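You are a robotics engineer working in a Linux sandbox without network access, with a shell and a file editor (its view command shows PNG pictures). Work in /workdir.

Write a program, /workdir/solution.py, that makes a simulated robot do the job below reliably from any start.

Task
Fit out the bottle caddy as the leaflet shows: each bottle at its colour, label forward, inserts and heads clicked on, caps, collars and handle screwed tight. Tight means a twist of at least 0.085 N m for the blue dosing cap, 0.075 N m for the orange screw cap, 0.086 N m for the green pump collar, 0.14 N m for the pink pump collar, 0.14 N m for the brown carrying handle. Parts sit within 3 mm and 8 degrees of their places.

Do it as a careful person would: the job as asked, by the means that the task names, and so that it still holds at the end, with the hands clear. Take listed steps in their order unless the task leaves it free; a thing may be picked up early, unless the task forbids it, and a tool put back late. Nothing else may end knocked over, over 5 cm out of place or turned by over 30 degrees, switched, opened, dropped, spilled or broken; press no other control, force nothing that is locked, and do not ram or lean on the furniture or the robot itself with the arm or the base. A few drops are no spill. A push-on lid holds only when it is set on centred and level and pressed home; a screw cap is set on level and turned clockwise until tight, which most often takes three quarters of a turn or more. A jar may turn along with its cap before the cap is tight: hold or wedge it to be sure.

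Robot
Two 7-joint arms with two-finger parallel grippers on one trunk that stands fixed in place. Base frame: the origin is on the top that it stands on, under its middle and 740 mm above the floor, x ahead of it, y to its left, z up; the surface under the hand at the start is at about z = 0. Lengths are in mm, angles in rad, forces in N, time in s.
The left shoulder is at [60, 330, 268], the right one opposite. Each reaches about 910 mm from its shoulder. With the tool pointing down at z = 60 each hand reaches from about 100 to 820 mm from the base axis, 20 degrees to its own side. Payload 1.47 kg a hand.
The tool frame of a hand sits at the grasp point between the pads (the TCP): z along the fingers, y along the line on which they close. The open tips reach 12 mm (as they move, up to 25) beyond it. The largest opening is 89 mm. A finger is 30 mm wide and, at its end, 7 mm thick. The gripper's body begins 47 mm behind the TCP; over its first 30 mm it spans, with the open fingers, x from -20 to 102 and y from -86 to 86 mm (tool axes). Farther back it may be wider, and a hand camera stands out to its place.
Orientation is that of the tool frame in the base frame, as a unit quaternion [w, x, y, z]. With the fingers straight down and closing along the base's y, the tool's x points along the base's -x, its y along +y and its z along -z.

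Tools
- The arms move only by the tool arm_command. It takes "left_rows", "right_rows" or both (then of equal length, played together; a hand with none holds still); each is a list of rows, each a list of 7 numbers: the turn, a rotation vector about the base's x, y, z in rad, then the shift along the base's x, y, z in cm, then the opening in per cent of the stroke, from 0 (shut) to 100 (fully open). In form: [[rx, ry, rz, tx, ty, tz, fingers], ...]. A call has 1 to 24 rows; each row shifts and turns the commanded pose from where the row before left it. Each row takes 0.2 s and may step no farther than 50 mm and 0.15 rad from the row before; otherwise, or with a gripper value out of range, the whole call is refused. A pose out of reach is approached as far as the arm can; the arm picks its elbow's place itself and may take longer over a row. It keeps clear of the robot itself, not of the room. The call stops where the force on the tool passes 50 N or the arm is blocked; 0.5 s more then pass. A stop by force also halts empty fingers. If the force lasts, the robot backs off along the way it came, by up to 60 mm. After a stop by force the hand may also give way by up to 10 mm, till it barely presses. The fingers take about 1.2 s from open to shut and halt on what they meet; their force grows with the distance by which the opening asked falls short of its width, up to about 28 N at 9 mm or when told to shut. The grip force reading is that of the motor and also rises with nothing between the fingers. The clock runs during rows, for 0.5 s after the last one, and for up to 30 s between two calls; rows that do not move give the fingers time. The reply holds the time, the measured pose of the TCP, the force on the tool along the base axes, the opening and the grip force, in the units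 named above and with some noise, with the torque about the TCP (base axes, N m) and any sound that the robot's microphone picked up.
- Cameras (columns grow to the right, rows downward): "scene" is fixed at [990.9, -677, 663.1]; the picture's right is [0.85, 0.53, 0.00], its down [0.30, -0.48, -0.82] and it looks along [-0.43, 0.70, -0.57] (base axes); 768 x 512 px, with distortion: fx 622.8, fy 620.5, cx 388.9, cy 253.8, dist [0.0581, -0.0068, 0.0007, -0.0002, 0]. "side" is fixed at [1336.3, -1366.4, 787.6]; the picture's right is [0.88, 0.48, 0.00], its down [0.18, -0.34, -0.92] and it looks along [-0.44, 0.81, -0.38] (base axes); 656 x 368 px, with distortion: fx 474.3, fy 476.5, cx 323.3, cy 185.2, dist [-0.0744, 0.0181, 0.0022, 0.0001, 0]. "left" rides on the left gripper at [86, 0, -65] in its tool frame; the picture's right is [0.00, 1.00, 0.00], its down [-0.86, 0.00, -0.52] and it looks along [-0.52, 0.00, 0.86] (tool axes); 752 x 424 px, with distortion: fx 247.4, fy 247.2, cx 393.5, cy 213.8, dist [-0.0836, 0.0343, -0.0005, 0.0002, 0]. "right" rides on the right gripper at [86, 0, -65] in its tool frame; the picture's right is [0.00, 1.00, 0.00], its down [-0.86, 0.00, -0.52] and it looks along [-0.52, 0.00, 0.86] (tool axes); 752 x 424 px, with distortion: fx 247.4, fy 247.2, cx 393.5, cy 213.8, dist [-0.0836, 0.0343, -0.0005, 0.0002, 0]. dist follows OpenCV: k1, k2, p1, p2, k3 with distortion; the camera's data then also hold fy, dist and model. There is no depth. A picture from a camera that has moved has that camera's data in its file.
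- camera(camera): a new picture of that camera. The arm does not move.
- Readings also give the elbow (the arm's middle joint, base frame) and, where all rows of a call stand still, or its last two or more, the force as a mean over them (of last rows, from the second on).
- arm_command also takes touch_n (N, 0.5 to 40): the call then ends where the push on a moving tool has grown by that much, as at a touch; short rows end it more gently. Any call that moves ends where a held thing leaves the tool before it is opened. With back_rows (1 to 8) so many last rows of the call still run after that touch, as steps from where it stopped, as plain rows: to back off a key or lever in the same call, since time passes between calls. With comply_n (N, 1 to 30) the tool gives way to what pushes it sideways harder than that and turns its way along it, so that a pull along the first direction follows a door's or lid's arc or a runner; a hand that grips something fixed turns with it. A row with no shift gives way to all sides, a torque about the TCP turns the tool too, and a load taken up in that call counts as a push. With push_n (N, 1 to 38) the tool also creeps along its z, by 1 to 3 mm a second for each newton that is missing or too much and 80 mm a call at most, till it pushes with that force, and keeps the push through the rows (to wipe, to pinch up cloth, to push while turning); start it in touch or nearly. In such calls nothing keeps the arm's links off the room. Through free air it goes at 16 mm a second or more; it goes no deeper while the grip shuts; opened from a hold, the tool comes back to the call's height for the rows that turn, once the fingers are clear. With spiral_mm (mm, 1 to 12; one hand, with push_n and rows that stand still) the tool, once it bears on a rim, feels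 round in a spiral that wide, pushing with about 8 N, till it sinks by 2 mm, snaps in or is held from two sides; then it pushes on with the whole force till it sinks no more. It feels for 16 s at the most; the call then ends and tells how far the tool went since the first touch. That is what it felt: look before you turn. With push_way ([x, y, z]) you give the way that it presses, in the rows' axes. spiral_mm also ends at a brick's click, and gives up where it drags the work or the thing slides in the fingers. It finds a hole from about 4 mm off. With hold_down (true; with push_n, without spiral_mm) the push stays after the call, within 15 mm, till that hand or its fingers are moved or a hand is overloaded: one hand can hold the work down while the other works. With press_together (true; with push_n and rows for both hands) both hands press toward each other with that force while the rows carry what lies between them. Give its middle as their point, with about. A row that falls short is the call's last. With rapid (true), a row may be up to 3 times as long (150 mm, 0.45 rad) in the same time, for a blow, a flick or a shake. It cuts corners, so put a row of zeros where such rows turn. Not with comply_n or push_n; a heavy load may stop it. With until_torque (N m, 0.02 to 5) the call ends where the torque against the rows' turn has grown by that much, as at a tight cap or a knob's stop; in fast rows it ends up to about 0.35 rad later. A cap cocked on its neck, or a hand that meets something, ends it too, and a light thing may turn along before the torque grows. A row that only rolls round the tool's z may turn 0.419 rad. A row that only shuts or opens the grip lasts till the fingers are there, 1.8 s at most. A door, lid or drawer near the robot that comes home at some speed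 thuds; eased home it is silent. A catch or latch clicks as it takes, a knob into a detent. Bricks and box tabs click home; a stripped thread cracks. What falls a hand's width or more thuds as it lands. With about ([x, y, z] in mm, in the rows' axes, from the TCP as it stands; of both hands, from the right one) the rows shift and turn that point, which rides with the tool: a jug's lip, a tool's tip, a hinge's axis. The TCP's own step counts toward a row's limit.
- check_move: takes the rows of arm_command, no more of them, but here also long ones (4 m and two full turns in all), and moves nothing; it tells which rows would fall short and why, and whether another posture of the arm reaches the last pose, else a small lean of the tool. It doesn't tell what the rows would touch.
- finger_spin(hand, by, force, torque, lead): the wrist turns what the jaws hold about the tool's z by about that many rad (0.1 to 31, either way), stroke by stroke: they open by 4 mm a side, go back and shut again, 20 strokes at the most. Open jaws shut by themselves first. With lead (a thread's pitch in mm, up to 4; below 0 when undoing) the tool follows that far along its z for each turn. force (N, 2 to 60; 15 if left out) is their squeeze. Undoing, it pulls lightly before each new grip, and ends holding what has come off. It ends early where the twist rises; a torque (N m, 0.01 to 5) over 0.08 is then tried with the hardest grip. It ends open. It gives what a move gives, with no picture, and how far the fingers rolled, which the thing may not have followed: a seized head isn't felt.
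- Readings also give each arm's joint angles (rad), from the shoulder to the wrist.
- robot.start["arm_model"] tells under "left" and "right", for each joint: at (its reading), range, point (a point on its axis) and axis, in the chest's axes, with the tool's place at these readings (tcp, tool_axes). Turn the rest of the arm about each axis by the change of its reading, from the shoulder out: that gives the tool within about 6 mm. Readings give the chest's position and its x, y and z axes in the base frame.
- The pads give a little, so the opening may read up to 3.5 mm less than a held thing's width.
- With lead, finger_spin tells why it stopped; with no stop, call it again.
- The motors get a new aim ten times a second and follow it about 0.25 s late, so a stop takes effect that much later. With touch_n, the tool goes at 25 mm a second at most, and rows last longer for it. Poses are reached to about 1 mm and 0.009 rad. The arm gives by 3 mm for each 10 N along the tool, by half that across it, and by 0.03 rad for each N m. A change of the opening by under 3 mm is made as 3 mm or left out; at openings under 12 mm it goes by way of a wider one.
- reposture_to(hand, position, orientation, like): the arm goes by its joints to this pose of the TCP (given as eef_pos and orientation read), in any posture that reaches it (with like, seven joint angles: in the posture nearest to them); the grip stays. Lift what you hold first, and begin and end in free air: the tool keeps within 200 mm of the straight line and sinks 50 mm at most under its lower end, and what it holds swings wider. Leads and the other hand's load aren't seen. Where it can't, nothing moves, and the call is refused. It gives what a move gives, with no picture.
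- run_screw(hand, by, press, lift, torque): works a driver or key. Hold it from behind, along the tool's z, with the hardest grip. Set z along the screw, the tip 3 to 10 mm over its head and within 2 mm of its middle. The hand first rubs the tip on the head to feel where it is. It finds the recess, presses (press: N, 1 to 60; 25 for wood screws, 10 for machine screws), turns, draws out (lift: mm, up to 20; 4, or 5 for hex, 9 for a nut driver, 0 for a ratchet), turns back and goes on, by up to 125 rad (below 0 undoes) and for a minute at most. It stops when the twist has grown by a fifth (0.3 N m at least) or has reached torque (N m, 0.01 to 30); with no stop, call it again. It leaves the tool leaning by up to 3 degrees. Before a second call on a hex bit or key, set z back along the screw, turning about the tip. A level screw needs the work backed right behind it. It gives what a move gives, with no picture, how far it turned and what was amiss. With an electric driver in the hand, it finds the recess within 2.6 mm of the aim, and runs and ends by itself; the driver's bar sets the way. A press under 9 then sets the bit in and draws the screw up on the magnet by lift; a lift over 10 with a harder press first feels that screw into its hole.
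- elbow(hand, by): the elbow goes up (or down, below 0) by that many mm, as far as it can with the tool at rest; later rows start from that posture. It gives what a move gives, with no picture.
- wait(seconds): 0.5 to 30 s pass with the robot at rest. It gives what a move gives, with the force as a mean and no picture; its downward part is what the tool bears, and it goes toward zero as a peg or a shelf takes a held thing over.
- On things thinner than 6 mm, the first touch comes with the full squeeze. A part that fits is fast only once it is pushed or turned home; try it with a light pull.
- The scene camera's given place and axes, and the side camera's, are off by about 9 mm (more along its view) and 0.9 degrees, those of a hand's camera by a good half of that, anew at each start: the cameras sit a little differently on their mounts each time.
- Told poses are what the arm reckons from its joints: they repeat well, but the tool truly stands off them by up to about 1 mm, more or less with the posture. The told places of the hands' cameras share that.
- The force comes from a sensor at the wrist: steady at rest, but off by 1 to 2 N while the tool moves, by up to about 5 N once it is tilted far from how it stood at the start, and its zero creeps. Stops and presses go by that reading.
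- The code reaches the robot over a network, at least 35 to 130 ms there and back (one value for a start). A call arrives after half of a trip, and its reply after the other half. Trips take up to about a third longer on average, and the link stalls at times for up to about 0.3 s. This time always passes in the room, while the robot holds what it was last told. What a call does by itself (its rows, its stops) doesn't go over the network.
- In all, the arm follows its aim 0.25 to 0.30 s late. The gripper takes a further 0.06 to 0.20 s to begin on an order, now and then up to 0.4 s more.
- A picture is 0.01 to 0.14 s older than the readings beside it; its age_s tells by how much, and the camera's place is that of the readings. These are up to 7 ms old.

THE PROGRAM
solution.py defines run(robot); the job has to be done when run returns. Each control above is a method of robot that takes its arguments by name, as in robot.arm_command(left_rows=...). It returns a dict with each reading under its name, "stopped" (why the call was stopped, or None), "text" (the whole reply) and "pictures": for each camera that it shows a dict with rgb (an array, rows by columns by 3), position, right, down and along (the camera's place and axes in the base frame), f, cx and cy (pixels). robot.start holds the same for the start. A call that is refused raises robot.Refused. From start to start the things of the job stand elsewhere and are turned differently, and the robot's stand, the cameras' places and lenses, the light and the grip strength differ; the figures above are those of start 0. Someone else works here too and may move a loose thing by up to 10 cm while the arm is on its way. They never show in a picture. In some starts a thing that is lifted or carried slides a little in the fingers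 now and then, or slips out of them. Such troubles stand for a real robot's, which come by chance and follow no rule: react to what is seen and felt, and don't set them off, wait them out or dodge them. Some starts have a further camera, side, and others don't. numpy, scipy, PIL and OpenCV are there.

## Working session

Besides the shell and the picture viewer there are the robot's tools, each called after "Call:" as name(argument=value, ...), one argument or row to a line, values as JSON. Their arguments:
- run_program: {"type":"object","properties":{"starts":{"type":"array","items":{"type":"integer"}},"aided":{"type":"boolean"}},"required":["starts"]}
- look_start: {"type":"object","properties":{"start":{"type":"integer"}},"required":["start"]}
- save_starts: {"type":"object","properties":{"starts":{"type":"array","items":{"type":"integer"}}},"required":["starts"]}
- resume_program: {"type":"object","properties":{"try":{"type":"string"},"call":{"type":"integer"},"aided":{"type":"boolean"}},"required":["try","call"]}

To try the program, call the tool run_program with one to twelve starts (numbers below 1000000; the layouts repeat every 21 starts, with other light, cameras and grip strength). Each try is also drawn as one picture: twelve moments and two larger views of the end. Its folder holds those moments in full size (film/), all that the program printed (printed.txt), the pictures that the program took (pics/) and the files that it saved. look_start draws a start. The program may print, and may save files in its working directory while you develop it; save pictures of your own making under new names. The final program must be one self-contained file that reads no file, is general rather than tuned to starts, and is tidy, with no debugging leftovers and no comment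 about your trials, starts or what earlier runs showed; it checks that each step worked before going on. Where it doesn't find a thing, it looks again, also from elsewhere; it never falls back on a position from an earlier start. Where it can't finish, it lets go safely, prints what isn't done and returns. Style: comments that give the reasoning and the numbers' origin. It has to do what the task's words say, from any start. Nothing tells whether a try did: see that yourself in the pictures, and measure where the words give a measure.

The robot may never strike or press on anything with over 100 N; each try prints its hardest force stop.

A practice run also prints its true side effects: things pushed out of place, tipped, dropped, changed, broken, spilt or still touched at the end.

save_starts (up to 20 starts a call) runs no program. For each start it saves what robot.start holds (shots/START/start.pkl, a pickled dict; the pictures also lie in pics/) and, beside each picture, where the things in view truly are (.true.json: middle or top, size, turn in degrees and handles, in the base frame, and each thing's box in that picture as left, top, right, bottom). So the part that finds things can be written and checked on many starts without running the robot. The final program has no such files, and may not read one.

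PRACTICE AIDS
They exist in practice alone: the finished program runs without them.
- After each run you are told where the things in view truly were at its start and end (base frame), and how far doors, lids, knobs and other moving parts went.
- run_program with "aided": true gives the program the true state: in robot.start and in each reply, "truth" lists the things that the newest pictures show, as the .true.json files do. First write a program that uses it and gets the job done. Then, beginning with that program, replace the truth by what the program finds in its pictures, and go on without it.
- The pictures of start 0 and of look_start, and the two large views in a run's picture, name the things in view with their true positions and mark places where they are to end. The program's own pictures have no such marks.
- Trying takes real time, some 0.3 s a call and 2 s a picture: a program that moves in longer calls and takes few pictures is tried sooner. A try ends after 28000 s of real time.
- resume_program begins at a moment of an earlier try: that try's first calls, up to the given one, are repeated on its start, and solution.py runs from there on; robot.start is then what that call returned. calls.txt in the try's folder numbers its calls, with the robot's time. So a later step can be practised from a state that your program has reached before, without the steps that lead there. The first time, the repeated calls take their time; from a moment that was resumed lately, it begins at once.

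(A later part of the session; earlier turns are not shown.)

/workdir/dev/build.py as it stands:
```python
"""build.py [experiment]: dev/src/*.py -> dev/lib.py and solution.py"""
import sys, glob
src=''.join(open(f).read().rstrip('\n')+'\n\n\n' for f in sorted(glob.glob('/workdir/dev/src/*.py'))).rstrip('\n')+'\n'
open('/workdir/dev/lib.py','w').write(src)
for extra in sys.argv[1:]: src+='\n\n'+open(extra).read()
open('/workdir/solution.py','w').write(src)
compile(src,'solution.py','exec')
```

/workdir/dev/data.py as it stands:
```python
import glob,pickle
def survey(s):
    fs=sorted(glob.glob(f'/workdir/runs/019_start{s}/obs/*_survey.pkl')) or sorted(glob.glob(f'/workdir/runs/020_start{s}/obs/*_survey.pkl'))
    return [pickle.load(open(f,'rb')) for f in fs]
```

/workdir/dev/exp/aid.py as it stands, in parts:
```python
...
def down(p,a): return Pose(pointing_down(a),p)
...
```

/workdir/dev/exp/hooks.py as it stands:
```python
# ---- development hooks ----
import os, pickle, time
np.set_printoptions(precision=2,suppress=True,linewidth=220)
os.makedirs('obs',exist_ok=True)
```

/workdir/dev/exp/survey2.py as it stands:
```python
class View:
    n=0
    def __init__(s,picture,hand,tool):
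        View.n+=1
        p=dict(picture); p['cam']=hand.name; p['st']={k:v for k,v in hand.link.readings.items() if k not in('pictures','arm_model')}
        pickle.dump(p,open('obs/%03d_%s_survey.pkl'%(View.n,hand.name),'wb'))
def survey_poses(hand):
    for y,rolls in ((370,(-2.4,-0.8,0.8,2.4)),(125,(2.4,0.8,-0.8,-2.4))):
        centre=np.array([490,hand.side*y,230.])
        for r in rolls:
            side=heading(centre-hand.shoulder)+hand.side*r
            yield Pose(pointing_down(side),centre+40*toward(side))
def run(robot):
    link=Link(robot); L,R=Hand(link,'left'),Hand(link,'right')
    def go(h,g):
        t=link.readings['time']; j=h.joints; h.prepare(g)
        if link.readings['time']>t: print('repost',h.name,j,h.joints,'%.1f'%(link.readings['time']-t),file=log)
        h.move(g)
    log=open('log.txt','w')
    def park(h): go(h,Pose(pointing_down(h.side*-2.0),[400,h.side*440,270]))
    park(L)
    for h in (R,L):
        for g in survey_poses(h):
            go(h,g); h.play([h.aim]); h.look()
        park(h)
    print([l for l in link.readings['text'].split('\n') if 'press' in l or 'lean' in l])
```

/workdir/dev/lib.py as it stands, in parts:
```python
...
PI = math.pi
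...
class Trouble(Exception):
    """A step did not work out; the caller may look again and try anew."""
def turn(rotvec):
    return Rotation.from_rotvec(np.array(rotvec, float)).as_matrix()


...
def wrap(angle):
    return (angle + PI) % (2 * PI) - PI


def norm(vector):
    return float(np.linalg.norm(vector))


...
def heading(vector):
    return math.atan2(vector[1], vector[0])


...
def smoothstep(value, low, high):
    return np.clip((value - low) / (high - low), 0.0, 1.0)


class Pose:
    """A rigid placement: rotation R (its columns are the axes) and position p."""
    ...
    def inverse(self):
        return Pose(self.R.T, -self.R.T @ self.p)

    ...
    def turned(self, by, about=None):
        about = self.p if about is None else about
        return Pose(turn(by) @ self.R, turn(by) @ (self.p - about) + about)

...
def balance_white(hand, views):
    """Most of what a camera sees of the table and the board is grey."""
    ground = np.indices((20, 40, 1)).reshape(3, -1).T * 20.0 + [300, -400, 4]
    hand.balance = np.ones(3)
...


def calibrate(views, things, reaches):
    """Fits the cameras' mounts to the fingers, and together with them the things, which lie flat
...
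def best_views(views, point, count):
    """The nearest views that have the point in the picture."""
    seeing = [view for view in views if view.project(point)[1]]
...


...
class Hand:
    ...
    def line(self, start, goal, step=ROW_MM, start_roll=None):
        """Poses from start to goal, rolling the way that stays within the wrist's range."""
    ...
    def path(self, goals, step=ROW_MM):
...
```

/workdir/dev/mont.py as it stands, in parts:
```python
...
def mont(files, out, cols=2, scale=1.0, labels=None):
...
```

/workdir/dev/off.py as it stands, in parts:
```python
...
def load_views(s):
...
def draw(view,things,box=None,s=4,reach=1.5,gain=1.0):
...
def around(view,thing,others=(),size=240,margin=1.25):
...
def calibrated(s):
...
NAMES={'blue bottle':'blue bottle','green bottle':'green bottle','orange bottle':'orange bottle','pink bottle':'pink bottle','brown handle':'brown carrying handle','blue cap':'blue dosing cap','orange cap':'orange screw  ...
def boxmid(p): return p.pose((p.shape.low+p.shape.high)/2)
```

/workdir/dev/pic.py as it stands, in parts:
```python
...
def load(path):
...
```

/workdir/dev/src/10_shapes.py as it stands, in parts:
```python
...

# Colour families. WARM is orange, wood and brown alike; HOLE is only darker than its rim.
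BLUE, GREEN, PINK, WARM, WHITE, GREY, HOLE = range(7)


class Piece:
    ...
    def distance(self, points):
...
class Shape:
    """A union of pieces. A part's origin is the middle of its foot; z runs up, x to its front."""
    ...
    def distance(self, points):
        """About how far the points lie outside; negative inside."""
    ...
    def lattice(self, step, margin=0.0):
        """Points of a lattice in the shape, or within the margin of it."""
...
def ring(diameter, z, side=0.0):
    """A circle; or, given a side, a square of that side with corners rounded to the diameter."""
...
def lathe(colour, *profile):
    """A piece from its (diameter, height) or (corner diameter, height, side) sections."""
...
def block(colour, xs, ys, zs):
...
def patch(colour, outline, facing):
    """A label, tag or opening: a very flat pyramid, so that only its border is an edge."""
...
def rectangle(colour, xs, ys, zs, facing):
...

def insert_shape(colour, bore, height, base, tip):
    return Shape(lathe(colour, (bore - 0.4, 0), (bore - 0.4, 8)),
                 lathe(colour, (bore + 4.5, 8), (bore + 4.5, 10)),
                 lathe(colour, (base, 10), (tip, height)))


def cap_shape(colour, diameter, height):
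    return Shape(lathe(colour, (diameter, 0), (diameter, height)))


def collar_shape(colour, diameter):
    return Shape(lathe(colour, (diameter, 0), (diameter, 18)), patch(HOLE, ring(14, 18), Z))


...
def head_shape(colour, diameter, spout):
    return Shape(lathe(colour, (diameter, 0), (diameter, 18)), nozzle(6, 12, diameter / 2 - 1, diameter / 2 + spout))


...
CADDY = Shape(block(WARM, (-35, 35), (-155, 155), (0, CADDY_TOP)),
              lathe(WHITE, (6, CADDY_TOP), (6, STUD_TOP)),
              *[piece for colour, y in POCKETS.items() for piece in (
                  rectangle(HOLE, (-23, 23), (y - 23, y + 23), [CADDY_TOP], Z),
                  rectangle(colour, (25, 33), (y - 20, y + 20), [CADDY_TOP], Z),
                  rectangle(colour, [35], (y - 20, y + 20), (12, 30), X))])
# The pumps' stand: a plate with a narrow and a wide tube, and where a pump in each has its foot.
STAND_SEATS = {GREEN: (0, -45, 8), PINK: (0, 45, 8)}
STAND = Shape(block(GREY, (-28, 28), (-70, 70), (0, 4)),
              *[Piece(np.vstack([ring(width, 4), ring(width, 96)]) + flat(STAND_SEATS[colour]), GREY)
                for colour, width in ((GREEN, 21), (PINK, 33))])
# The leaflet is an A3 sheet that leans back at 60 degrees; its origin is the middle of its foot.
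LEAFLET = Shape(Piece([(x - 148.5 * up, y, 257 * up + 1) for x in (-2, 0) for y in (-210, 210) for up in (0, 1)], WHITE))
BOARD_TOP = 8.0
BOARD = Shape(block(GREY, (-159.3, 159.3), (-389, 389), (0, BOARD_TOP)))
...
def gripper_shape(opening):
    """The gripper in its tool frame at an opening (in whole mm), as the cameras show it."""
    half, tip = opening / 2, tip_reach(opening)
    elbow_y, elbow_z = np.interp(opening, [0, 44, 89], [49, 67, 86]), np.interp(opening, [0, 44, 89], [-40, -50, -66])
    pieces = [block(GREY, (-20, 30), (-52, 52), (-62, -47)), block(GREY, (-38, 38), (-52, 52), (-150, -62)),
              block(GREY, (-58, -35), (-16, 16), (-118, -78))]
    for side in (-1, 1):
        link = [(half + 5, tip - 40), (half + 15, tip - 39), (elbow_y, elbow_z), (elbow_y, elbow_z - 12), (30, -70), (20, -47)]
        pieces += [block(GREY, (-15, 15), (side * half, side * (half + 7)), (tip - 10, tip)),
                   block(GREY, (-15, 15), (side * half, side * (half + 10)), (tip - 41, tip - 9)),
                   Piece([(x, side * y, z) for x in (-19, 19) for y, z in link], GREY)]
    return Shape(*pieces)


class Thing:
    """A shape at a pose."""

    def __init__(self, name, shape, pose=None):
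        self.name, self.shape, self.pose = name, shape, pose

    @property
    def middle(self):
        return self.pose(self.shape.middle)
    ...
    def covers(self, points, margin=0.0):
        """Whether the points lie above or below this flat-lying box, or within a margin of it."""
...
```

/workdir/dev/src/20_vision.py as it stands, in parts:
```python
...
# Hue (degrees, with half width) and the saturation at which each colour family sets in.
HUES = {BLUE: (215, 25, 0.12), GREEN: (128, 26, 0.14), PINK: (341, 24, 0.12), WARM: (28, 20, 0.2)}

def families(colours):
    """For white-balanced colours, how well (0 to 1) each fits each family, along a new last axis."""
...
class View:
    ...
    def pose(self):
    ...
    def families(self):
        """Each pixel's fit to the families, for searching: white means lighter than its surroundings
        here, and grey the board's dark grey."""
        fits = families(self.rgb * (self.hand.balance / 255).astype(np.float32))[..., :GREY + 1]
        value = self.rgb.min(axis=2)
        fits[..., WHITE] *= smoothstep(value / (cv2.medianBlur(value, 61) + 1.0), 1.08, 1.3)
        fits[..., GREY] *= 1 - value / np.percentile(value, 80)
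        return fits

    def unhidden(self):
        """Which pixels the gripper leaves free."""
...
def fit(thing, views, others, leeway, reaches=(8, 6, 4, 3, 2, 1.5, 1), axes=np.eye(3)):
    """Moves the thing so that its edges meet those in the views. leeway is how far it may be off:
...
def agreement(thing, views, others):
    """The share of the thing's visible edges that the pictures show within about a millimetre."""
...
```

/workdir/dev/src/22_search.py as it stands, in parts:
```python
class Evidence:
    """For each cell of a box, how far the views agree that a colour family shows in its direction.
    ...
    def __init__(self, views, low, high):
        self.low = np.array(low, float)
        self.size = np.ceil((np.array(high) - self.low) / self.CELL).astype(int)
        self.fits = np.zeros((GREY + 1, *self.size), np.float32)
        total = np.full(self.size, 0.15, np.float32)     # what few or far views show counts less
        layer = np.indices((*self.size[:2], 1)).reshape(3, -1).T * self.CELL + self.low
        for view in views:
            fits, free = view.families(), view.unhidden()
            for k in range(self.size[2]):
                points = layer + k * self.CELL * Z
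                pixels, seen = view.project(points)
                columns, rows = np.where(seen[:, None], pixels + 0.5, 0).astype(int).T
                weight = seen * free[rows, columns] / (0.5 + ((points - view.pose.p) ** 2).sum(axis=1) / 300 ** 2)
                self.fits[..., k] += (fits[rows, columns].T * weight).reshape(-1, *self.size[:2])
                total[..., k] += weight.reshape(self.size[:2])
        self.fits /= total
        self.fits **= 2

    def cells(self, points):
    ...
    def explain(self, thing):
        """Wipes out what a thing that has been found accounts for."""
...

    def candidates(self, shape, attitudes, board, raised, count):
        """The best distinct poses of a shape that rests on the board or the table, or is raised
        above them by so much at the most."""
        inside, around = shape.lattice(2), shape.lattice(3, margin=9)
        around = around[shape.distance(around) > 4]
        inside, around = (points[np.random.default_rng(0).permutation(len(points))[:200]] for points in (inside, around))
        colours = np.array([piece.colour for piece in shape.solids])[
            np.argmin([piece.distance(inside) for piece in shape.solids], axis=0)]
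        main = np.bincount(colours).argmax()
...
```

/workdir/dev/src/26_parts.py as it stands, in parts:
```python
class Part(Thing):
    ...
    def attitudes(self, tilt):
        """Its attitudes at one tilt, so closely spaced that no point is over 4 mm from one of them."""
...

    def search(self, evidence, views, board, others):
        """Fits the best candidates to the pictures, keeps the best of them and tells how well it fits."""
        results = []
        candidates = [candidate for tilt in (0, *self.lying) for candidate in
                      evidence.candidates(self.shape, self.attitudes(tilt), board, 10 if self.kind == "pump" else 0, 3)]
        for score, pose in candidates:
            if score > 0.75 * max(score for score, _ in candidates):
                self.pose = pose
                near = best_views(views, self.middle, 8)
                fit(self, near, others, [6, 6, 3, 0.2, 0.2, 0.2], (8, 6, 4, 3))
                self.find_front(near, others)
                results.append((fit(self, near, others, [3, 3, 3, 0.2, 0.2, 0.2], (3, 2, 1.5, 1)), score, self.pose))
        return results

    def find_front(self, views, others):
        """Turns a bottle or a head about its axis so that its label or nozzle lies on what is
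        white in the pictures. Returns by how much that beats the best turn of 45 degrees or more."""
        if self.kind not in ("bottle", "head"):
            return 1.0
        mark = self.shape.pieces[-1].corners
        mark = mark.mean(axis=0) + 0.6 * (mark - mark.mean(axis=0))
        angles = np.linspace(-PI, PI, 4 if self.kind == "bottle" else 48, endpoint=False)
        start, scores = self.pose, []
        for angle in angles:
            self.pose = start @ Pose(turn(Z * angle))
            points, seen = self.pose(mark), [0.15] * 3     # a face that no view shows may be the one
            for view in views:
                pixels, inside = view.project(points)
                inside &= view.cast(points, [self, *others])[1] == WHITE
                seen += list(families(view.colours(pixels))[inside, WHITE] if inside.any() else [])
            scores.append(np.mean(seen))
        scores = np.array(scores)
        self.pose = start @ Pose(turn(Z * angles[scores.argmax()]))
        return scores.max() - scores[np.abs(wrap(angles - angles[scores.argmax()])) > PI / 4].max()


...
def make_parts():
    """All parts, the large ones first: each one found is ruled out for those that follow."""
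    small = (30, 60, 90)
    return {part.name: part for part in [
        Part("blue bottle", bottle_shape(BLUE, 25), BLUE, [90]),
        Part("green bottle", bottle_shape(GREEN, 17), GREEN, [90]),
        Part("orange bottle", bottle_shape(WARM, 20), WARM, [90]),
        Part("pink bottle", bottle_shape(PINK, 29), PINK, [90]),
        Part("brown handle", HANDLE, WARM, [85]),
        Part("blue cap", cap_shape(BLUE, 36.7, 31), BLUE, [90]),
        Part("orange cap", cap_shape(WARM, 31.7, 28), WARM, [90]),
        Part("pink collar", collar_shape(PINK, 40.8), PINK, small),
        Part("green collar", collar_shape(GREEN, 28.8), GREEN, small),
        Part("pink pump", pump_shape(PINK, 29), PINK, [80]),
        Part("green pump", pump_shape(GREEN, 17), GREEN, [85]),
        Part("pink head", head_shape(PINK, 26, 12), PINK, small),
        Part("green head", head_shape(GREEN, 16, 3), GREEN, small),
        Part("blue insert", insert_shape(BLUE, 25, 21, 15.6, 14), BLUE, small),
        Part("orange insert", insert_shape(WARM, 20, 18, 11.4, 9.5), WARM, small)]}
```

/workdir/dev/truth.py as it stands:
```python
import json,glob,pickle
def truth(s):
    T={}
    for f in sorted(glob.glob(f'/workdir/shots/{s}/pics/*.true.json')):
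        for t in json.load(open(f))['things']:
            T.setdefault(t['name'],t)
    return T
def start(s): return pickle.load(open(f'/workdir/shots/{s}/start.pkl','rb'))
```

View /workdir/view/a.png

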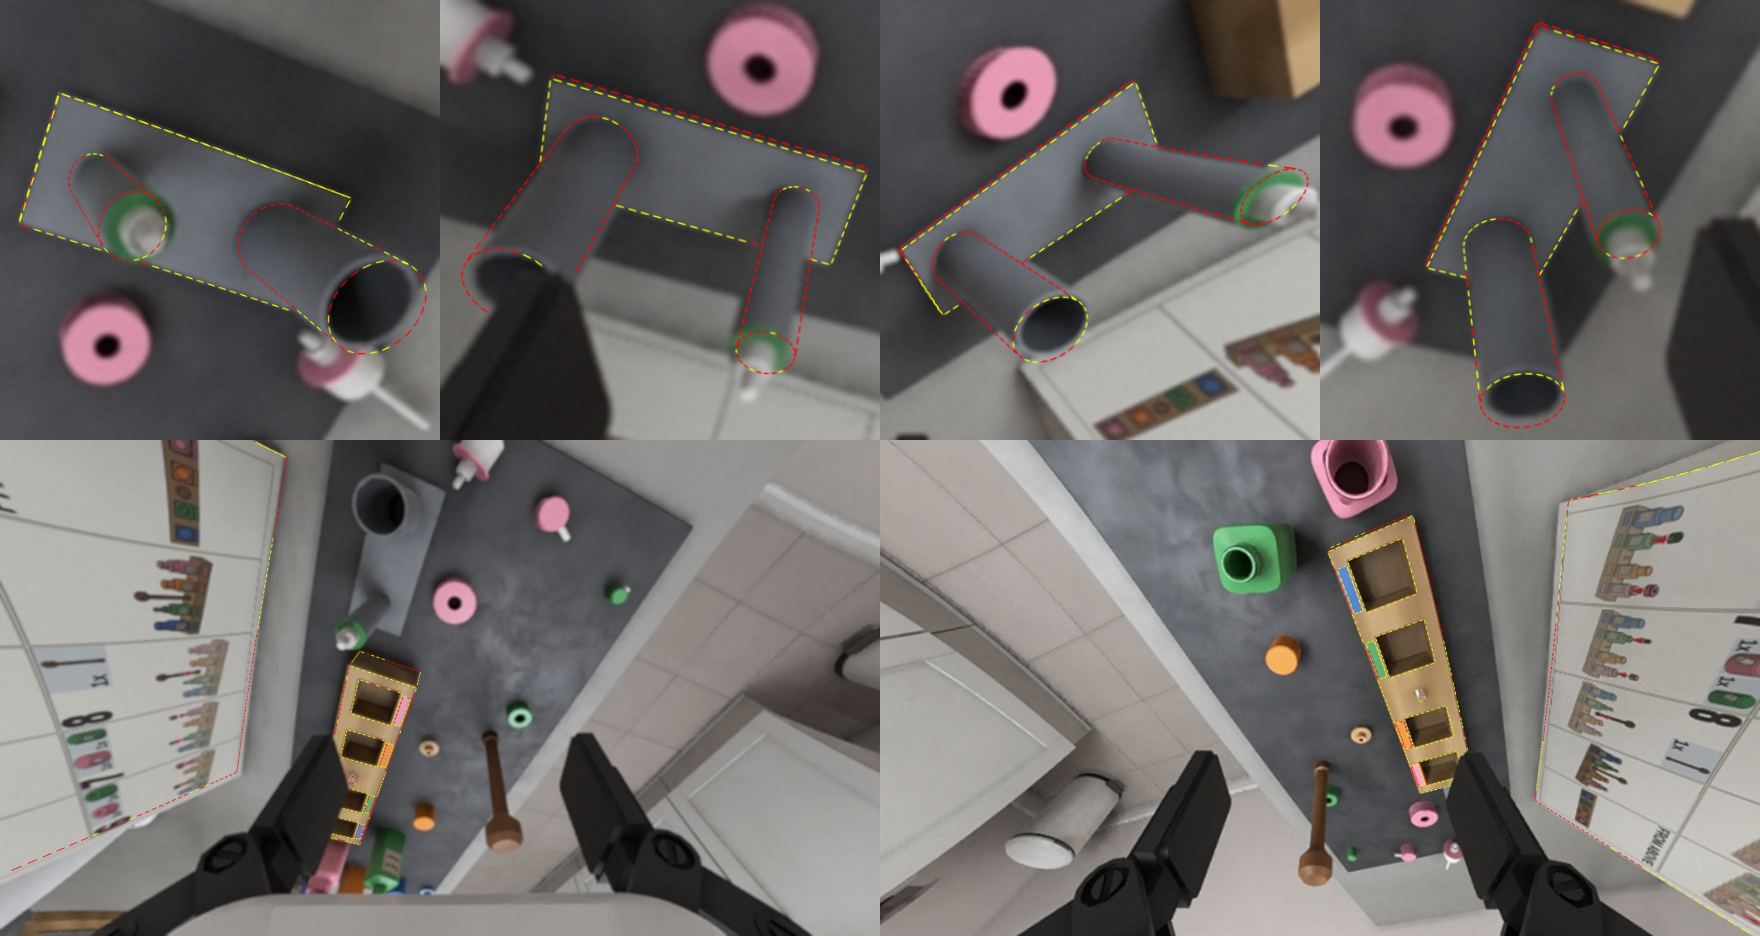

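```bash
cd /workdir; python - <<'E'
p='/workdir/dev/src/10_shapes.py'; s=open(p).read()
s=s.replace("{GREEN: (0, -45, 8), PINK: (0, 45, 8)}","{GREEN: (0, -42.5, 8), PINK: (0, 42.5, 8)}").replace("ring(width, 96)","ring(width, 94)").replace("((GREEN, 21), (PINK, 33))","((GREEN, 21), (PINK, 34))")
s=s.replace("# Colour families. WARM is orange, wood and brown alike; HOLE is only darker than its rim.\nBLUE, GREEN, PINK, WARM, WHITE, GREY, HOLE = range(7)",
"# Colour families. WARM is orange, wood and brown alike; HOLE is only darker than its rim.\nBLUE, GREEN, PINK, WARM, WHITE, GREY, HOLE = range(7)\nPRINT = HOLE    # in searching, where openings play no part, the last place is for printed lines")
open(p,'w').write(s)
p='/workdir/dev/src/20_vision.py'; s=open(p).read()
s=s.replace(".astype(np.float32))[..., :GREY + 1]",".astype(np.float32))")
s=s.replace('''        return fits

    def unhidden''','''        fits[..., PRINT] = smoothstep(cv2.morphologyEx(cv2.blur(value, (3, 3)), cv2.MORPH_GRADIENT, np.ones((5, 5))), 8, 20)
        return fits

    def unhidden''')
open(p,'w').write(s)
p='/workdir/dev/src/22_search.py'; s=open(p).read()
s=s.replace("np.zeros((GREY + 1, *self.size)","np.zeros((PRINT + 1, *self.size)")
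s=s.replace('''    def candidates(self''','''    def leaflet(self, limit):
        """The pose of the leaflet, with its foot behind that x: lines on and in its border, none beside it."""
        ups = np.linspace(0, 120, 13)
        sheet = lambda ys, ups: [(-up / math.sqrt(3), y, up + 2) for y in ys for up in ups]
        groups = [(1, sheet(np.linspace(-210, 210, 25), [0])), (1, sheet([-210, 210], ups)),
                  (2, sheet(np.linspace(-200, 200, 15), ups[1::2])), (-2, sheet([-245, -225, 225, 245], ups))]
        origins = np.array(list(itertools.product(np.arange(220, limit, 4), np.arange(-200, 200, 4), [0])))
        found = []
        for yaw in np.arange(-0.3, 0.3, 0.02):
            scores = sum(weight * self.fits[PRINT][tuple(self.cells(origins[:, None] + points @ turn(Z * yaw).T).T)].mean(axis=0)
                         for weight, points in groups)
            found.append((scores.max(), yaw, scores.argmax()))
        _, yaw, best = max(found)
        return Pose(turn(Z * yaw), origins[best])

    def candidates(self''')
open(p,'w').write(s)
E
python dev/build.py dev/exp/hooks.py dev/exp/survey2.py
cat > /tmp/t9.py <<'E'
import sys; sys.path.insert(0,'/workdir/dev')
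from off import *
for s in map(int,sys.argv[1:]):
    hands,views,board,caddy=calibrated(s)
    ev=Evidence(views,(170,-520,2),(520,520,126)); ev.explain(caddy)
    t=time.time(); p=ev.leaflet(board.pose.p[0]-165); t=time.time()-t
    lf=Thing('leaflet',LEAFLET,p); a=fit(lf,views,[caddy],[10,10,.01,1e-4,1e-4,.05],(8,6,4,3))
    sp=ev.rectangle(STAND,WHITE,8,np.arange(0,PI,0.05)); r=[]
    for k in (0,1):
        st=Thing('stand',STAND,sp.turned(Z*PI*k)); r.append((fit(st,best_views(views,st.middle,8),[caddy],[5,5,.01,1e-4,1e-4,.1]),st.pose))
    r.sort(key=lambda x:-x[0]); T=truth(s)['thin spray pump']
    print(s,'%.1fs'%t,p.p[:2],lf.pose.p[:2].round(),'%.0f %.2f'%(np.degrees(heading(lf.pose.R[:,0])),a),'stand %.2f %.2f'%(r[0][0],r[1][0]),r[0][1](STAND_SEATS[GREEN])[:2]-T['centre'][:2],flush=True)
    cv2.imwrite(f'/tmp/lf{s}.png',cv2.resize(draw(views[13],[lf],(100,200,650,424),2),None,fx=.4,fy=.4,interpolation=cv2.INTER_AREA))
E
(python /tmp/t9.py 0 1 2 3 4 5 6 7 8 9 > /tmp/o1 2>&1 & python /tmp/t9.py 10 11 12 13 14 15 16 17 19 20 > /tmp/o2 2>&1; wait); cat /tmp/o1 /tmp/o2
```

```text
0 0.5s [232.  40.] [231.  41.] 1 0.09 stand 0.58 0.35 [ 0.66 -0.76]
1 0.5s [220. -12.] [220. -13.] 12 0.08 stand 0.54 0.32 [-0.49 -0.51]
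2 0.6s [240.  40.] [240.  40.] 8 0.07 stand 0.59 0.35 [0.93 0.81]
3 0.5s [300.  12.] [298.  14.] -1 0.53 stand 0.57 0.33 [-0.05  1.18]
4 0.5s [272.  12.] [269.  12.] 1 0.34 stand 0.59 0.33 [0.57 0.11]
5 0.5s [232.   0.] [232.   2.] -12 0.09 stand 0.63 0.38 [-0.22 -0.82]
6 0.6s [260. -36.] [258. -37.] -3 0.46 stand 0.57 0.34 [0.3  0.03]
7 0.5s [276.   4.] [274.   4.] -5 0.41 stand 0.61 0.36 [0.02 0.07]
8 0.6s [280. -12.] [276. -10.] 2 0.35 stand 0.62 0.33 [0.17 0.16]
9 0.6s [248.  16.] [248.  15.] 4 0.10 stand 0.60 0.35 [0.49 0.47]
10 0.6s [268. -24.] [265. -24.] -4 0.44 stand 0.55 0.32 [0.22 0.41]
11 0.6s [276.  24.] [275.  23.] -5 0.53 stand 0.56 0.34 [0.01 0.56]
12 0.6s [256. -28.] [258. -26.] 3 0.11 stand 0.60 0.33 [-0.48 -0.31]
13 0.6s [284.   0.] [282.  -0.] -1 0.32 stand 0.60 0.35 [-1.2   0.12]
14 0.5s [244.  80.] [243.  78.] 5 0.10 stand 0.63 0.37 [0.1  1.25]
15 0.5s [260. -24.] [258. -24.] -1 0.37 stand 0.54 0.30 [ 0.5  -0.42]
16 0.6s [224. -76.] [225. -76.] -3 0.13 stand 0.59 0.34 [-0.36  0.77]
17 0.6s [252.  52.] [251.  50.] -5 0.07 stand 0.53 0.31 [-0.2   0.27]
19 0.6s [260. -40.] [261. -38.] 12 0.14 stand 0.61 0.35 [-0.18  0.32]
20 0.6s [220.   0.] [220.  -1.] -10 0.12 stand 0.55 0.31 [-0.14 -0.38]
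```

```bash
cd /workdir; python - <<'E'
import sys; sys.path.insert(0,'/workdir/dev')
from mont import mont
S=[0,1,2,5,9,12,14,16,17,19,20,3]
mont([f'/tmp/lf{s}.png' for s in S],'view/a.png',4,1,labels=S)
E
```

```text
(no output)
```

View /workdir/view/a.png

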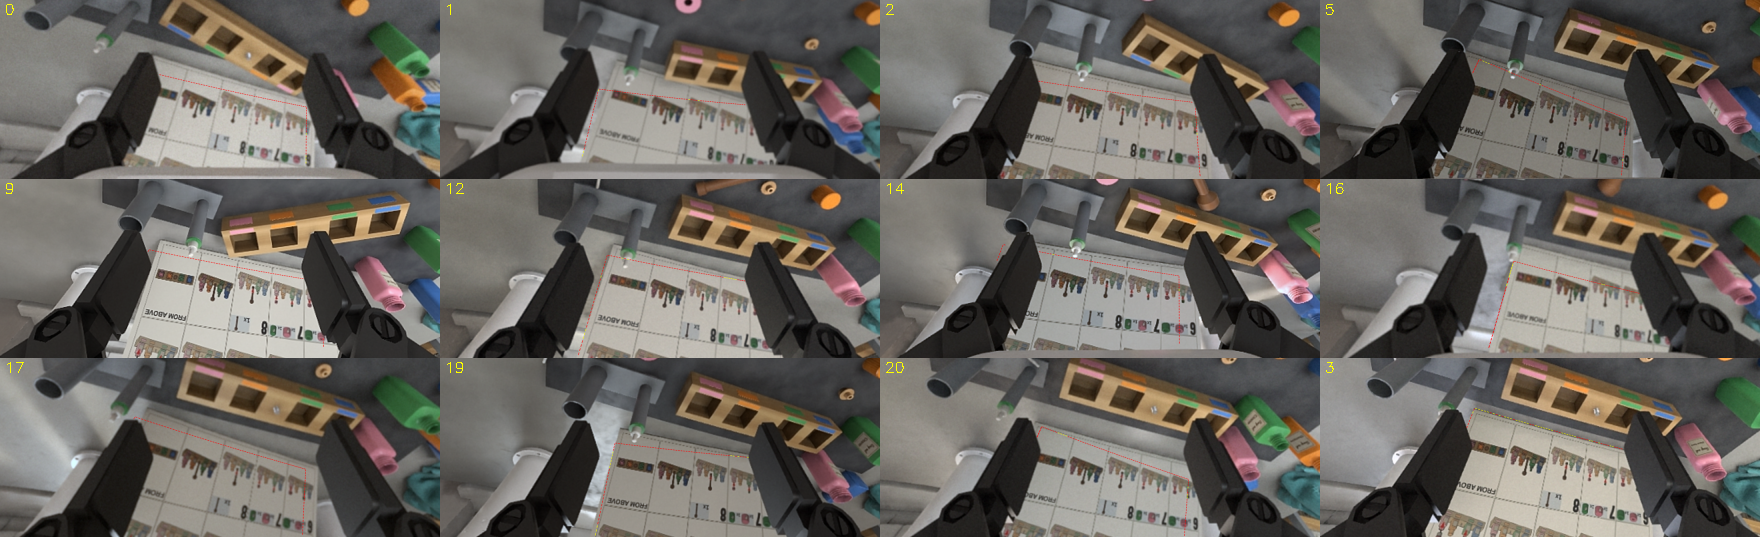

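```bash
cd /workdir; python - <<'E'
p='/workdir/dev/src/22_search.py'; s=open(p).read()
a=s.index('    def leaflet('); b=s.index('    def candidates(')
s=s[:a]+'''    def leaflets(self, limit):
        """Likely poses of the leaflet, with its foot behind that x: lines along its border, none outside."""
        def border(gap):
            return np.array([(gap, y, 2) for y in np.linspace(-210, 210, 25)] + [
                (-up / math.sqrt(3), side * (210 + gap), up + 2) for side in (-1, 1) for up in np.linspace(0, 120, 13)])

        origins = np.array(list(itertools.product(np.arange(220, limit, 4), np.arange(-200, 200, 4), [0])))
        found = []
        for yaw in np.arange(-0.3, 0.3, 0.015):
            on, outside = (self.fits[PRINT][tuple(self.cells(origins[:, None] + border(gap) @ turn(Z * yaw).T).T)]
                           for gap in (0, 12))
            scores = (np.sqrt(on) - np.sqrt(outside)).mean(axis=0)
            found.append((scores.max(), yaw, scores.argmax()))
        return [Pose(turn(Z * yaw), origins[best]) for _, yaw, best in sorted(found)[-4:]]

'''+s[b:]
open(p,'w').write(s)
E
python dev/build.py dev/exp/hooks.py dev/exp/survey2.py
cat > /tmp/t9.py <<'E'
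import sys; sys.path.insert(0,'/workdir/dev')
from off import *
for s in map(int,sys.argv[1:]):
    hands,views,board,caddy=calibrated(s)
    ev=Evidence(views,(170,-320,2),(380,320,126)); ev.explain(caddy); r=[]
    for p in ev.leaflets(board.pose.p[0]-150):
        lf=Thing('leaflet',LEAFLET,p); r.append((fit(lf,views,[caddy],[10,10,.01,1e-4,1e-4,.05],(8,5,3)),lf.pose))
    a,p=max(r,key=lambda x:x[0])
    print(s,p.p[:2].round(),'%.0f %.2f'%(np.degrees(heading(p.R[:,0])),a),end='; ',flush=True)
E
(python /tmp/t9.py 0 1 2 3 4 5 6 7 8 9 > /tmp/o1 2>&1 & python /tmp/t9.py 10 11 12 13 14 15 16 17 19 20 > /tmp/o2 2>&1; wait); cat /tmp/o1 /tmp/o2
```

```text
0 [273.  32.] -4 0.47; 1 [279. -21.] -3 0.39; 2 [286.   5.] 2 0.38; 3 [298.  13.] -1 0.52; 4 [269.  35.] 1 0.46; 5 [273.  31.] -5 0.41; 6 [258. -36.] -3 0.46; 7 [271. -39.] -4 0.40; 8 [275.  16.] 2 0.44; 9 [283.  -6.] 3 0.43; 10 [265. -24.] -4 0.45; 11 [275.  23.] -5 0.53; 12 [280. -35.] -3 0.41; 13 [283. -23.] -1 0.45; 14 [282.  32.] 7 0.34; 15 [258. -24.] -1 0.36; 16 [294. -92.] -1 0.38; 17 [277.  14.] -8 0.30; 19 [285. -42.] 4 0.39; 20 [260.  10.] -2 0.37; 
```

```bash
cd /workdir; python - <<'E'
p='/workdir/dev/src/10_shapes.py'; s=open(p).read()
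s=s.replace("def cap_shape(colour, diameter, height):\n    return Shape(lathe(colour, (diameter, 0), (diameter, height)))",
'''def drum(colour, diameter, height):
    return lathe(colour, (diameter, 0), (diameter - 0.6, height - 0.6))    # the top edge is broken''')
s=s.replace("Shape(lathe(colour, (diameter, 0), (diameter, 18)), patch(HOLE, ring(14, 18), Z))","Shape(drum(colour, diameter, 18), patch(HOLE, ring(14, 17.4), Z))")
s=s.replace("Shape(lathe(colour, (diameter, 0), (diameter, 18)), nozzle","Shape(drum(colour, diameter, 18), nozzle")
s=s.replace('''def insert_shape(colour, bore, height, base, tip):
    return Shape(lathe(colour, (bore - 0.4, 0), (bore - 0.4, 8)),
                 lathe(colour, (bore + 4.5, 8), (bore + 4.5, 10)),
                 lathe(colour, (base, 10), (tip, height)))''','''def insert_shape(colour, bore, height, base, tip, hole):
    return Shape(lathe(colour, (bore - 0.8, 0), (bore - 0.8, 8)),
                 lathe(colour, (bore + 4.5, 8), (bore + 4.5, 10)),
                 lathe(colour, (base, 10), (tip, height)),
                 patch(HOLE, ring(hole, height), Z))''')
s=s.replace("    return Shape(*pieces)\n",'''    return Shape(*pieces)


@functools.cache
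def gripper_points(opening):
    """Points all over the gripper, its camera and the wrist, to judge clearances by."""
    shape = Shape(*gripper_shape(opening).pieces, block(GREY, (66, 114), (-16, 16), (-104, -56)),
                  block(GREY, (30, 70), (-16, 16), (-135, -85)), lathe(GREY, (84, -260), (84, -150)))
    inside = shape.lattice(9)
    return np.vstack([shape.corners, shape.edges[::2, :3], inside[shape.distance(inside) > -9]])
''')
open(p,'w').write(s)
p='/workdir/dev/src/26_parts.py'; s=open(p).read()
s=s.replace("cap_shape(BLUE, 36.7, 31)","Shape(drum(BLUE, 36.7, 31))").replace("cap_shape(WARM, 31.7, 28)","Shape(drum(WARM, 31.7, 28))").replace("15.6, 14)","15.6, 13.5, 10)").replace("11.4, 9.5)","11.4, 9, 4)")
a=s.index('    def search'); b=s.index('    def find_front')
s=s[:a]+'''    def search(self, evidence, views, board, others, guesses=()):
        """Fits the guesses and the best candidates to the pictures, keeps the best of them and
        tells how well that fits."""
        candidates = [candidate for tilt in (0, *self.lying) for candidate in
                      evidence.candidates(self.shape, self.attitudes(tilt), board, 6 if self.kind == "pump" else 0, 3)]
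        best = max((score for score, _ in candidates), default=0)
        results = [(0.0, self.pose)]
        for self.pose in [*guesses, *(pose for score, pose in candidates if score > 0.75 * best)]:
            near = best_views(views, self.middle, 8)
            fit(self, near, others, [6, 6, 3, 0.2, 0.2, 0.2], (8, 6, 4, 3))
            self.find_front(near, others)
            results.append((fit(self, near, others, [3, 3, 3, 0.2, 0.2, 0.2], (3, 2, 1.5, 1)), self.pose))
        score, self.pose = max(results, key=lambda result: result[0])
        return score

'''+s[b:]
open(p,'w').write(s)
p='/workdir/dev/src/20_vision.py'; s=open(p).read()
s=s.replace("PINK: (341, 24, 0.12), WARM: (28, 20, 0.2)}","PINK: (341, 24, 0.12), WARM: (28, 20, 0.2)}")
open(p,'w').write(s)
E
cat > dev/src/40_world.py <<'E'
# ---------------------------------------------------------------------------------------------
# The table
# ---------------------------------------------------------------------------------------------

# Corners of the space that is searched: all that the hands reach, up to the handle's height.
SEARCHED = np.array([[190, -540, 2], [740, 540, 170]])
FOUND = 0.3    # agreement from which a fit counts; right fits give 0.4 to 0.8, empty places under 0.2


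class Terrain:
    """How high the things stand over each spot of the table, to keep clear of them."""

    CELL, LOW, SIZE = 2.0, np.array([-100, -900]), np.array([550, 900])
    MARGINS = (0, 2, 4, 6, 10, 14, 20)

    def __init__(self, board, things, clutter):
        self.board = board
        height = np.full(self.SIZE, -100, np.float32)
        for thing in things:
            for piece in thing.shape.solids:
                corners = self.cells(thing.pose(piece.corners))
                rows, columns = np.mgrid[tuple(slice(a, b + 1) for a, b in zip(corners.min(axis=0), corners.max(axis=0)))]
                foot = np.stack([rows, columns, 0 * rows], axis=-1) * self.CELL + [*self.LOW, 0]
                gap = 0.7 - thing.pose.inverse()(foot) @ piece.planes[:, :3].T - piece.planes[:, 3]
                slope = piece.planes[:, :3] @ thing.pose.R[2]
                level = gap / np.where(np.abs(slope) < 1e-6, 1e-6, slope)
                top, bottom = level[..., slope > -1e-6].min(axis=-1), level[..., slope <= -1e-6].max(axis=-1)
                height[rows, columns] = np.maximum(height[rows, columns], np.where(top > bottom, top - 0.7, -100))
        for offset in itertools.product((-2, 0, 2), (-2, 0, 2), [0]):
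            np.maximum.at(height, tuple(self.cells(clutter + offset).T), clutter[:, 2])
        self.heights = np.array([cv2.dilate(height, cv2.getStructuringElement(cv2.MORPH_ELLIPSE, (margin + 1,) * 2))
                                 for margin in self.MARGINS])

    def cells(self, points):
        return np.clip(np.rint((points[..., :2] - self.LOW) / self.CELL).astype(int), 0, self.SIZE - 1)

    def floor(self, points):
        return BOARD_TOP * self.board.covers(points, 2.0)

    def floor_gap(self, points):
        return (points[:, 2] - self.floor(points)).min()

    def clearance(self, points):
        """How near (up to 20 mm) the points come to any thing on their way straight up or down."""
        rows, columns = self.cells(points).T
        above = (points[:, 2] - self.heights[:, rows, columns]).min(axis=1)
        return min(20.0, np.hypot(self.MARGINS, np.maximum(above, 0)).min())

    def rise(self, points, margin):
        """How far the points must go up to be that far from everything, sideways and upward."""
        rows, columns = self.cells(points).T
        tops = np.maximum(self.heights[np.searchsorted(self.MARGINS, margin), rows, columns], BOARD_TOP)
        return (tops + margin - points[:, 2]).max()

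    def free_spots(self):
        """Places on the board, 40 mm apart, with the free radius of each; the roomiest first."""
        room = cv2.distanceTransform((self.heights[0] < 0).astype(np.uint8), cv2.DIST_L2, 5) * self.CELL
        spots = self.board.pose(list(itertools.product(range(-80, 81, 40), range(-320, 321, 40), [BOARD_TOP])))
        return sorted(zip(room[tuple(self.cells(spots).T)], spots), key=lambda spot: -spot[0])


class World:
    """What is known of the things on the table."""

    def __init__(self):
        self.board, self.caddy = Thing("board", BOARD), Thing("caddy", CADDY)
        self.stand, self.leaflet = Thing("stand", STAND), Thing("leaflet", LEAFLET)
        self.parts = make_parts()
        self.clutter = np.zeros((0, 3))

    def things(self, *but):
        """What stands on the table and may hide a thing or be in the way."""
        return [thing for thing in (self.caddy, self.stand, *self.parts.values())
                if thing.pose is not None and thing not in but]

    def terrain(self, *but):
        # The leaflet's sides are faint and found only to within 30 mm.
        leaflets = [Thing("leaflet", LEAFLET, self.leaflet.pose @ Pose(p=[8, y, 0])) for y in (-30, 30)]
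        return Terrain(self.board, self.things(*but) + leaflets, self.clutter)

    def read_survey(self, views):
        """Calibrates the cameras and finds everything in pictures of the whole table."""
        for hand in {view.hand for view in views}:
            balance_white(hand, [view for view in views if view.hand is hand])
        calibrate(views, [], (2, 1, 1))
        evidence = Evidence(views, *SEARCHED)
        self.board.pose = evidence.rectangle(BOARD, GREY, 0, np.arange(-0.3, 0.3, 0.01))
        self.search_box(self.caddy, WARM, evidence, views)
        calibrate(views, [self.board, self.caddy], (6, 4, 3, 2, 1, 1))
        if min(agreement(thing, views, self.things(thing)) for thing in (self.board, self.caddy)) < FOUND:
            raise Trouble("the caddy and its board were not found")
        self.search_box(self.stand, WHITE, evidence, views)
        self.best_of(self.leaflet, evidence.leaflets(self.board.pose.p[0] - 150), views, (8, 5, 3))
        for thing in self.things():
            evidence.explain(thing)
        for part in self.parts.values():
            self.search(part, evidence, views)

    def best_of(self, thing, poses, views, reaches):
        """Fits a thing that stands flat from each of the poses, and keeps the best."""
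        results = []
        for thing.pose in poses:
            results.append((fit(thing, views, self.things(thing), [8, 8, 0.01, 1e-4, 1e-4, 0.1], reaches), thing.pose))
        score, thing.pose = max(results, key=lambda result: result[0])
        return score

    def search_box(self, thing, colour, evidence, views):
        pose = evidence.rectangle(thing.shape, colour, BOARD_TOP, np.arange(0, PI, 0.025))
        return self.best_of(thing, [pose, pose.turned(Z * PI)], views, (6, 4, 3, 2, 1))

    def search(self, part, evidence, views):
        """Looks for a loose part in the evidence. Its pose is None if it is not there."""
        guesses = [self.stand.pose @ Pose(p=STAND_SEATS[part.colour])] if part.kind == "pump" else []
        part.score = part.search(evidence, views, self.board, self.things(part), guesses)
        if part.score < FOUND:
            part.pose = None
        else:
            evidence.explain(part)
E
python dev/build.py dev/exp/hooks.py dev/exp/survey2.py
cat >> dev/off.py <<'E'
def save_world(path,w,hands):
    pickle.dump(({t.name:t.pose for t in (w.board,w.caddy,w.stand,w.leaflet,*w.parts.values())},w.clutter,{n:(h.mount,h.balance) for n,h in hands.items()}),open(path,'wb'))
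def world_of(s):
    hands,views=load_views(s); P,cl,m=pickle.load(open(f'/workdir/dev/cache/w{s}.pkl','rb')); w=World(); w.clutter=cl
    for t in (w.board,w.caddy,w.stand,w.leaflet,*w.parts.values()): t.pose=P[t.name]
    for n,h in hands.items(): h.mount,h.balance=m[n]
    return w,hands,views
E
mkdir -p dev/cache; cat > dev/t_survey.py <<'E'
from off import *
import resource
for s in map(int,sys.argv[1:]):
    hands,views=load_views(s); w=World(); t=time.time(); w.read_survey(views); T=truth(s); line=[]
    for n,p in w.parts.items():
        tr=T[NAMES[n]]
        if p.pose is None: line.append('%s NONE %.2f;'%(n,p.score)); continue
        d=boxmid(p)-tr['centre']; dt=np.degrees(p.pose.tilt)-tr['tilt']
        dy=np.degrees(wrap(heading(p.pose.R[:,1])-np.radians(tr['yaw']))) if p.kind in('bottle','head') and tr['tilt']<5 else 0
        if norm(d)>3.2 or abs(dt)>7 or p.score<0.42 or abs(dy)>6: line.append('%s %.2f %s t%.0f y%.0f;'%(n[0]+n.split()[1][:3],p.score,d.round(0),dt,dy))
    save_world(f'/workdir/dev/cache/w{s}.pkl',w,hands)
    print(s,'%.0fs %dMB'%(time.time()-t,resource.getrusage(0).ru_maxrss/1024),*line,flush=True)
E
cd dev; export OMP_NUM_THREADS=1 OPENBLAS_NUM_THREADS=1; (python t_survey.py 0 1 2 3 4 5 6 7 8 9 > /tmp/o1 2>&1 & python t_survey.py 10 11 12 13 14 15 16 17 19 20 > /tmp/o2 2>&1; wait); cat /tmp/o1 /tmp/o2
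```

```text
0 39s 248MB
1 44s 248MB
2 45s 301MB
3 45s 314MB bcap 0.46 [ 0. -1. -3.] t2 y0;
4 45s 314MB
5 48s 342MB
6 46s 342MB
7 46s 342MB obot 0.58 [-1. -1. -1.] t1 y-10;
8 46s 342MB bcap 0.69 [-1.  1. -3.] t1 y0;
9 44s 342MB
10 38s 222MB ghea 0.58 [ 1.  0. -1.] t3 y32;
11 41s 229MB ghea 0.60 [-0.  2. -1.] t1 y-9;
12 43s 241MB bbot 0.37 [-1. -2. -0.] t2 y-37; phea 0.46 [-0. -1. -0.] t-64 y0; ghea 0.71 [ 0. -0. -1.] t3 y7;
13 48s 340MB
14 47s 340MB phea 0.55 [ 3. 10. -6.] t-3 y0;
15 45s 340MB pink pump NONE 0.15;
16 44s 340MB bbot 0.53 [-0. -0. -1.] t0 y-9;
17 51s 340MB obot 0.41 [-0.  0. -1.] t1 y13;
19 52s 340MB
20 45s 340MB pbot 0.46 [-0. -0. -1.] t1 y-28;
```

```bash
cd /workdir/dev; cat > /tmp/t10.py <<'E'
import sys; sys.path.insert(0,'/workdir/dev')
from off import *
ims=[]
for a in sys.argv[1:]:
    s,n=a.split(':'); s=int(s); n=n.replace('_',' ')
    w,hands,views=world_of(s); p=w.parts[n]; t=truth(s)[NAMES[n]]; print(a,t['centre'],t['yaw'],t['tilt'])
    if p.pose is None: p.pose=Pose(None,np.array(t['centre'])-p.shape.middle)
    ims+=[around(v,p,size=200,margin=1.7 if p.kind!='pump' else 2.5) for v in best_views(views,p.middle,8)[:8]]
mont(ims,'/workdir/view/a.png',8,1,labels=['']*99)
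E
python /tmp/t10.py 12:pink_head 14:pink_head 15:pink_pump 7:green_head 17:green_head
```

```text
12:pink_head [466.0, 348.0, 12.0] -175.0 90
14:pink_head [505.0, 323.0, 17.0] 5.0 26
15:pink_pump [430.0, 316.0, 26.0] -46.0 83
7:green_head [570.0, 347.0, 7.0] -96.0 90
17:green_head [595.0, 446.0, 7.0] 177.0 91
```

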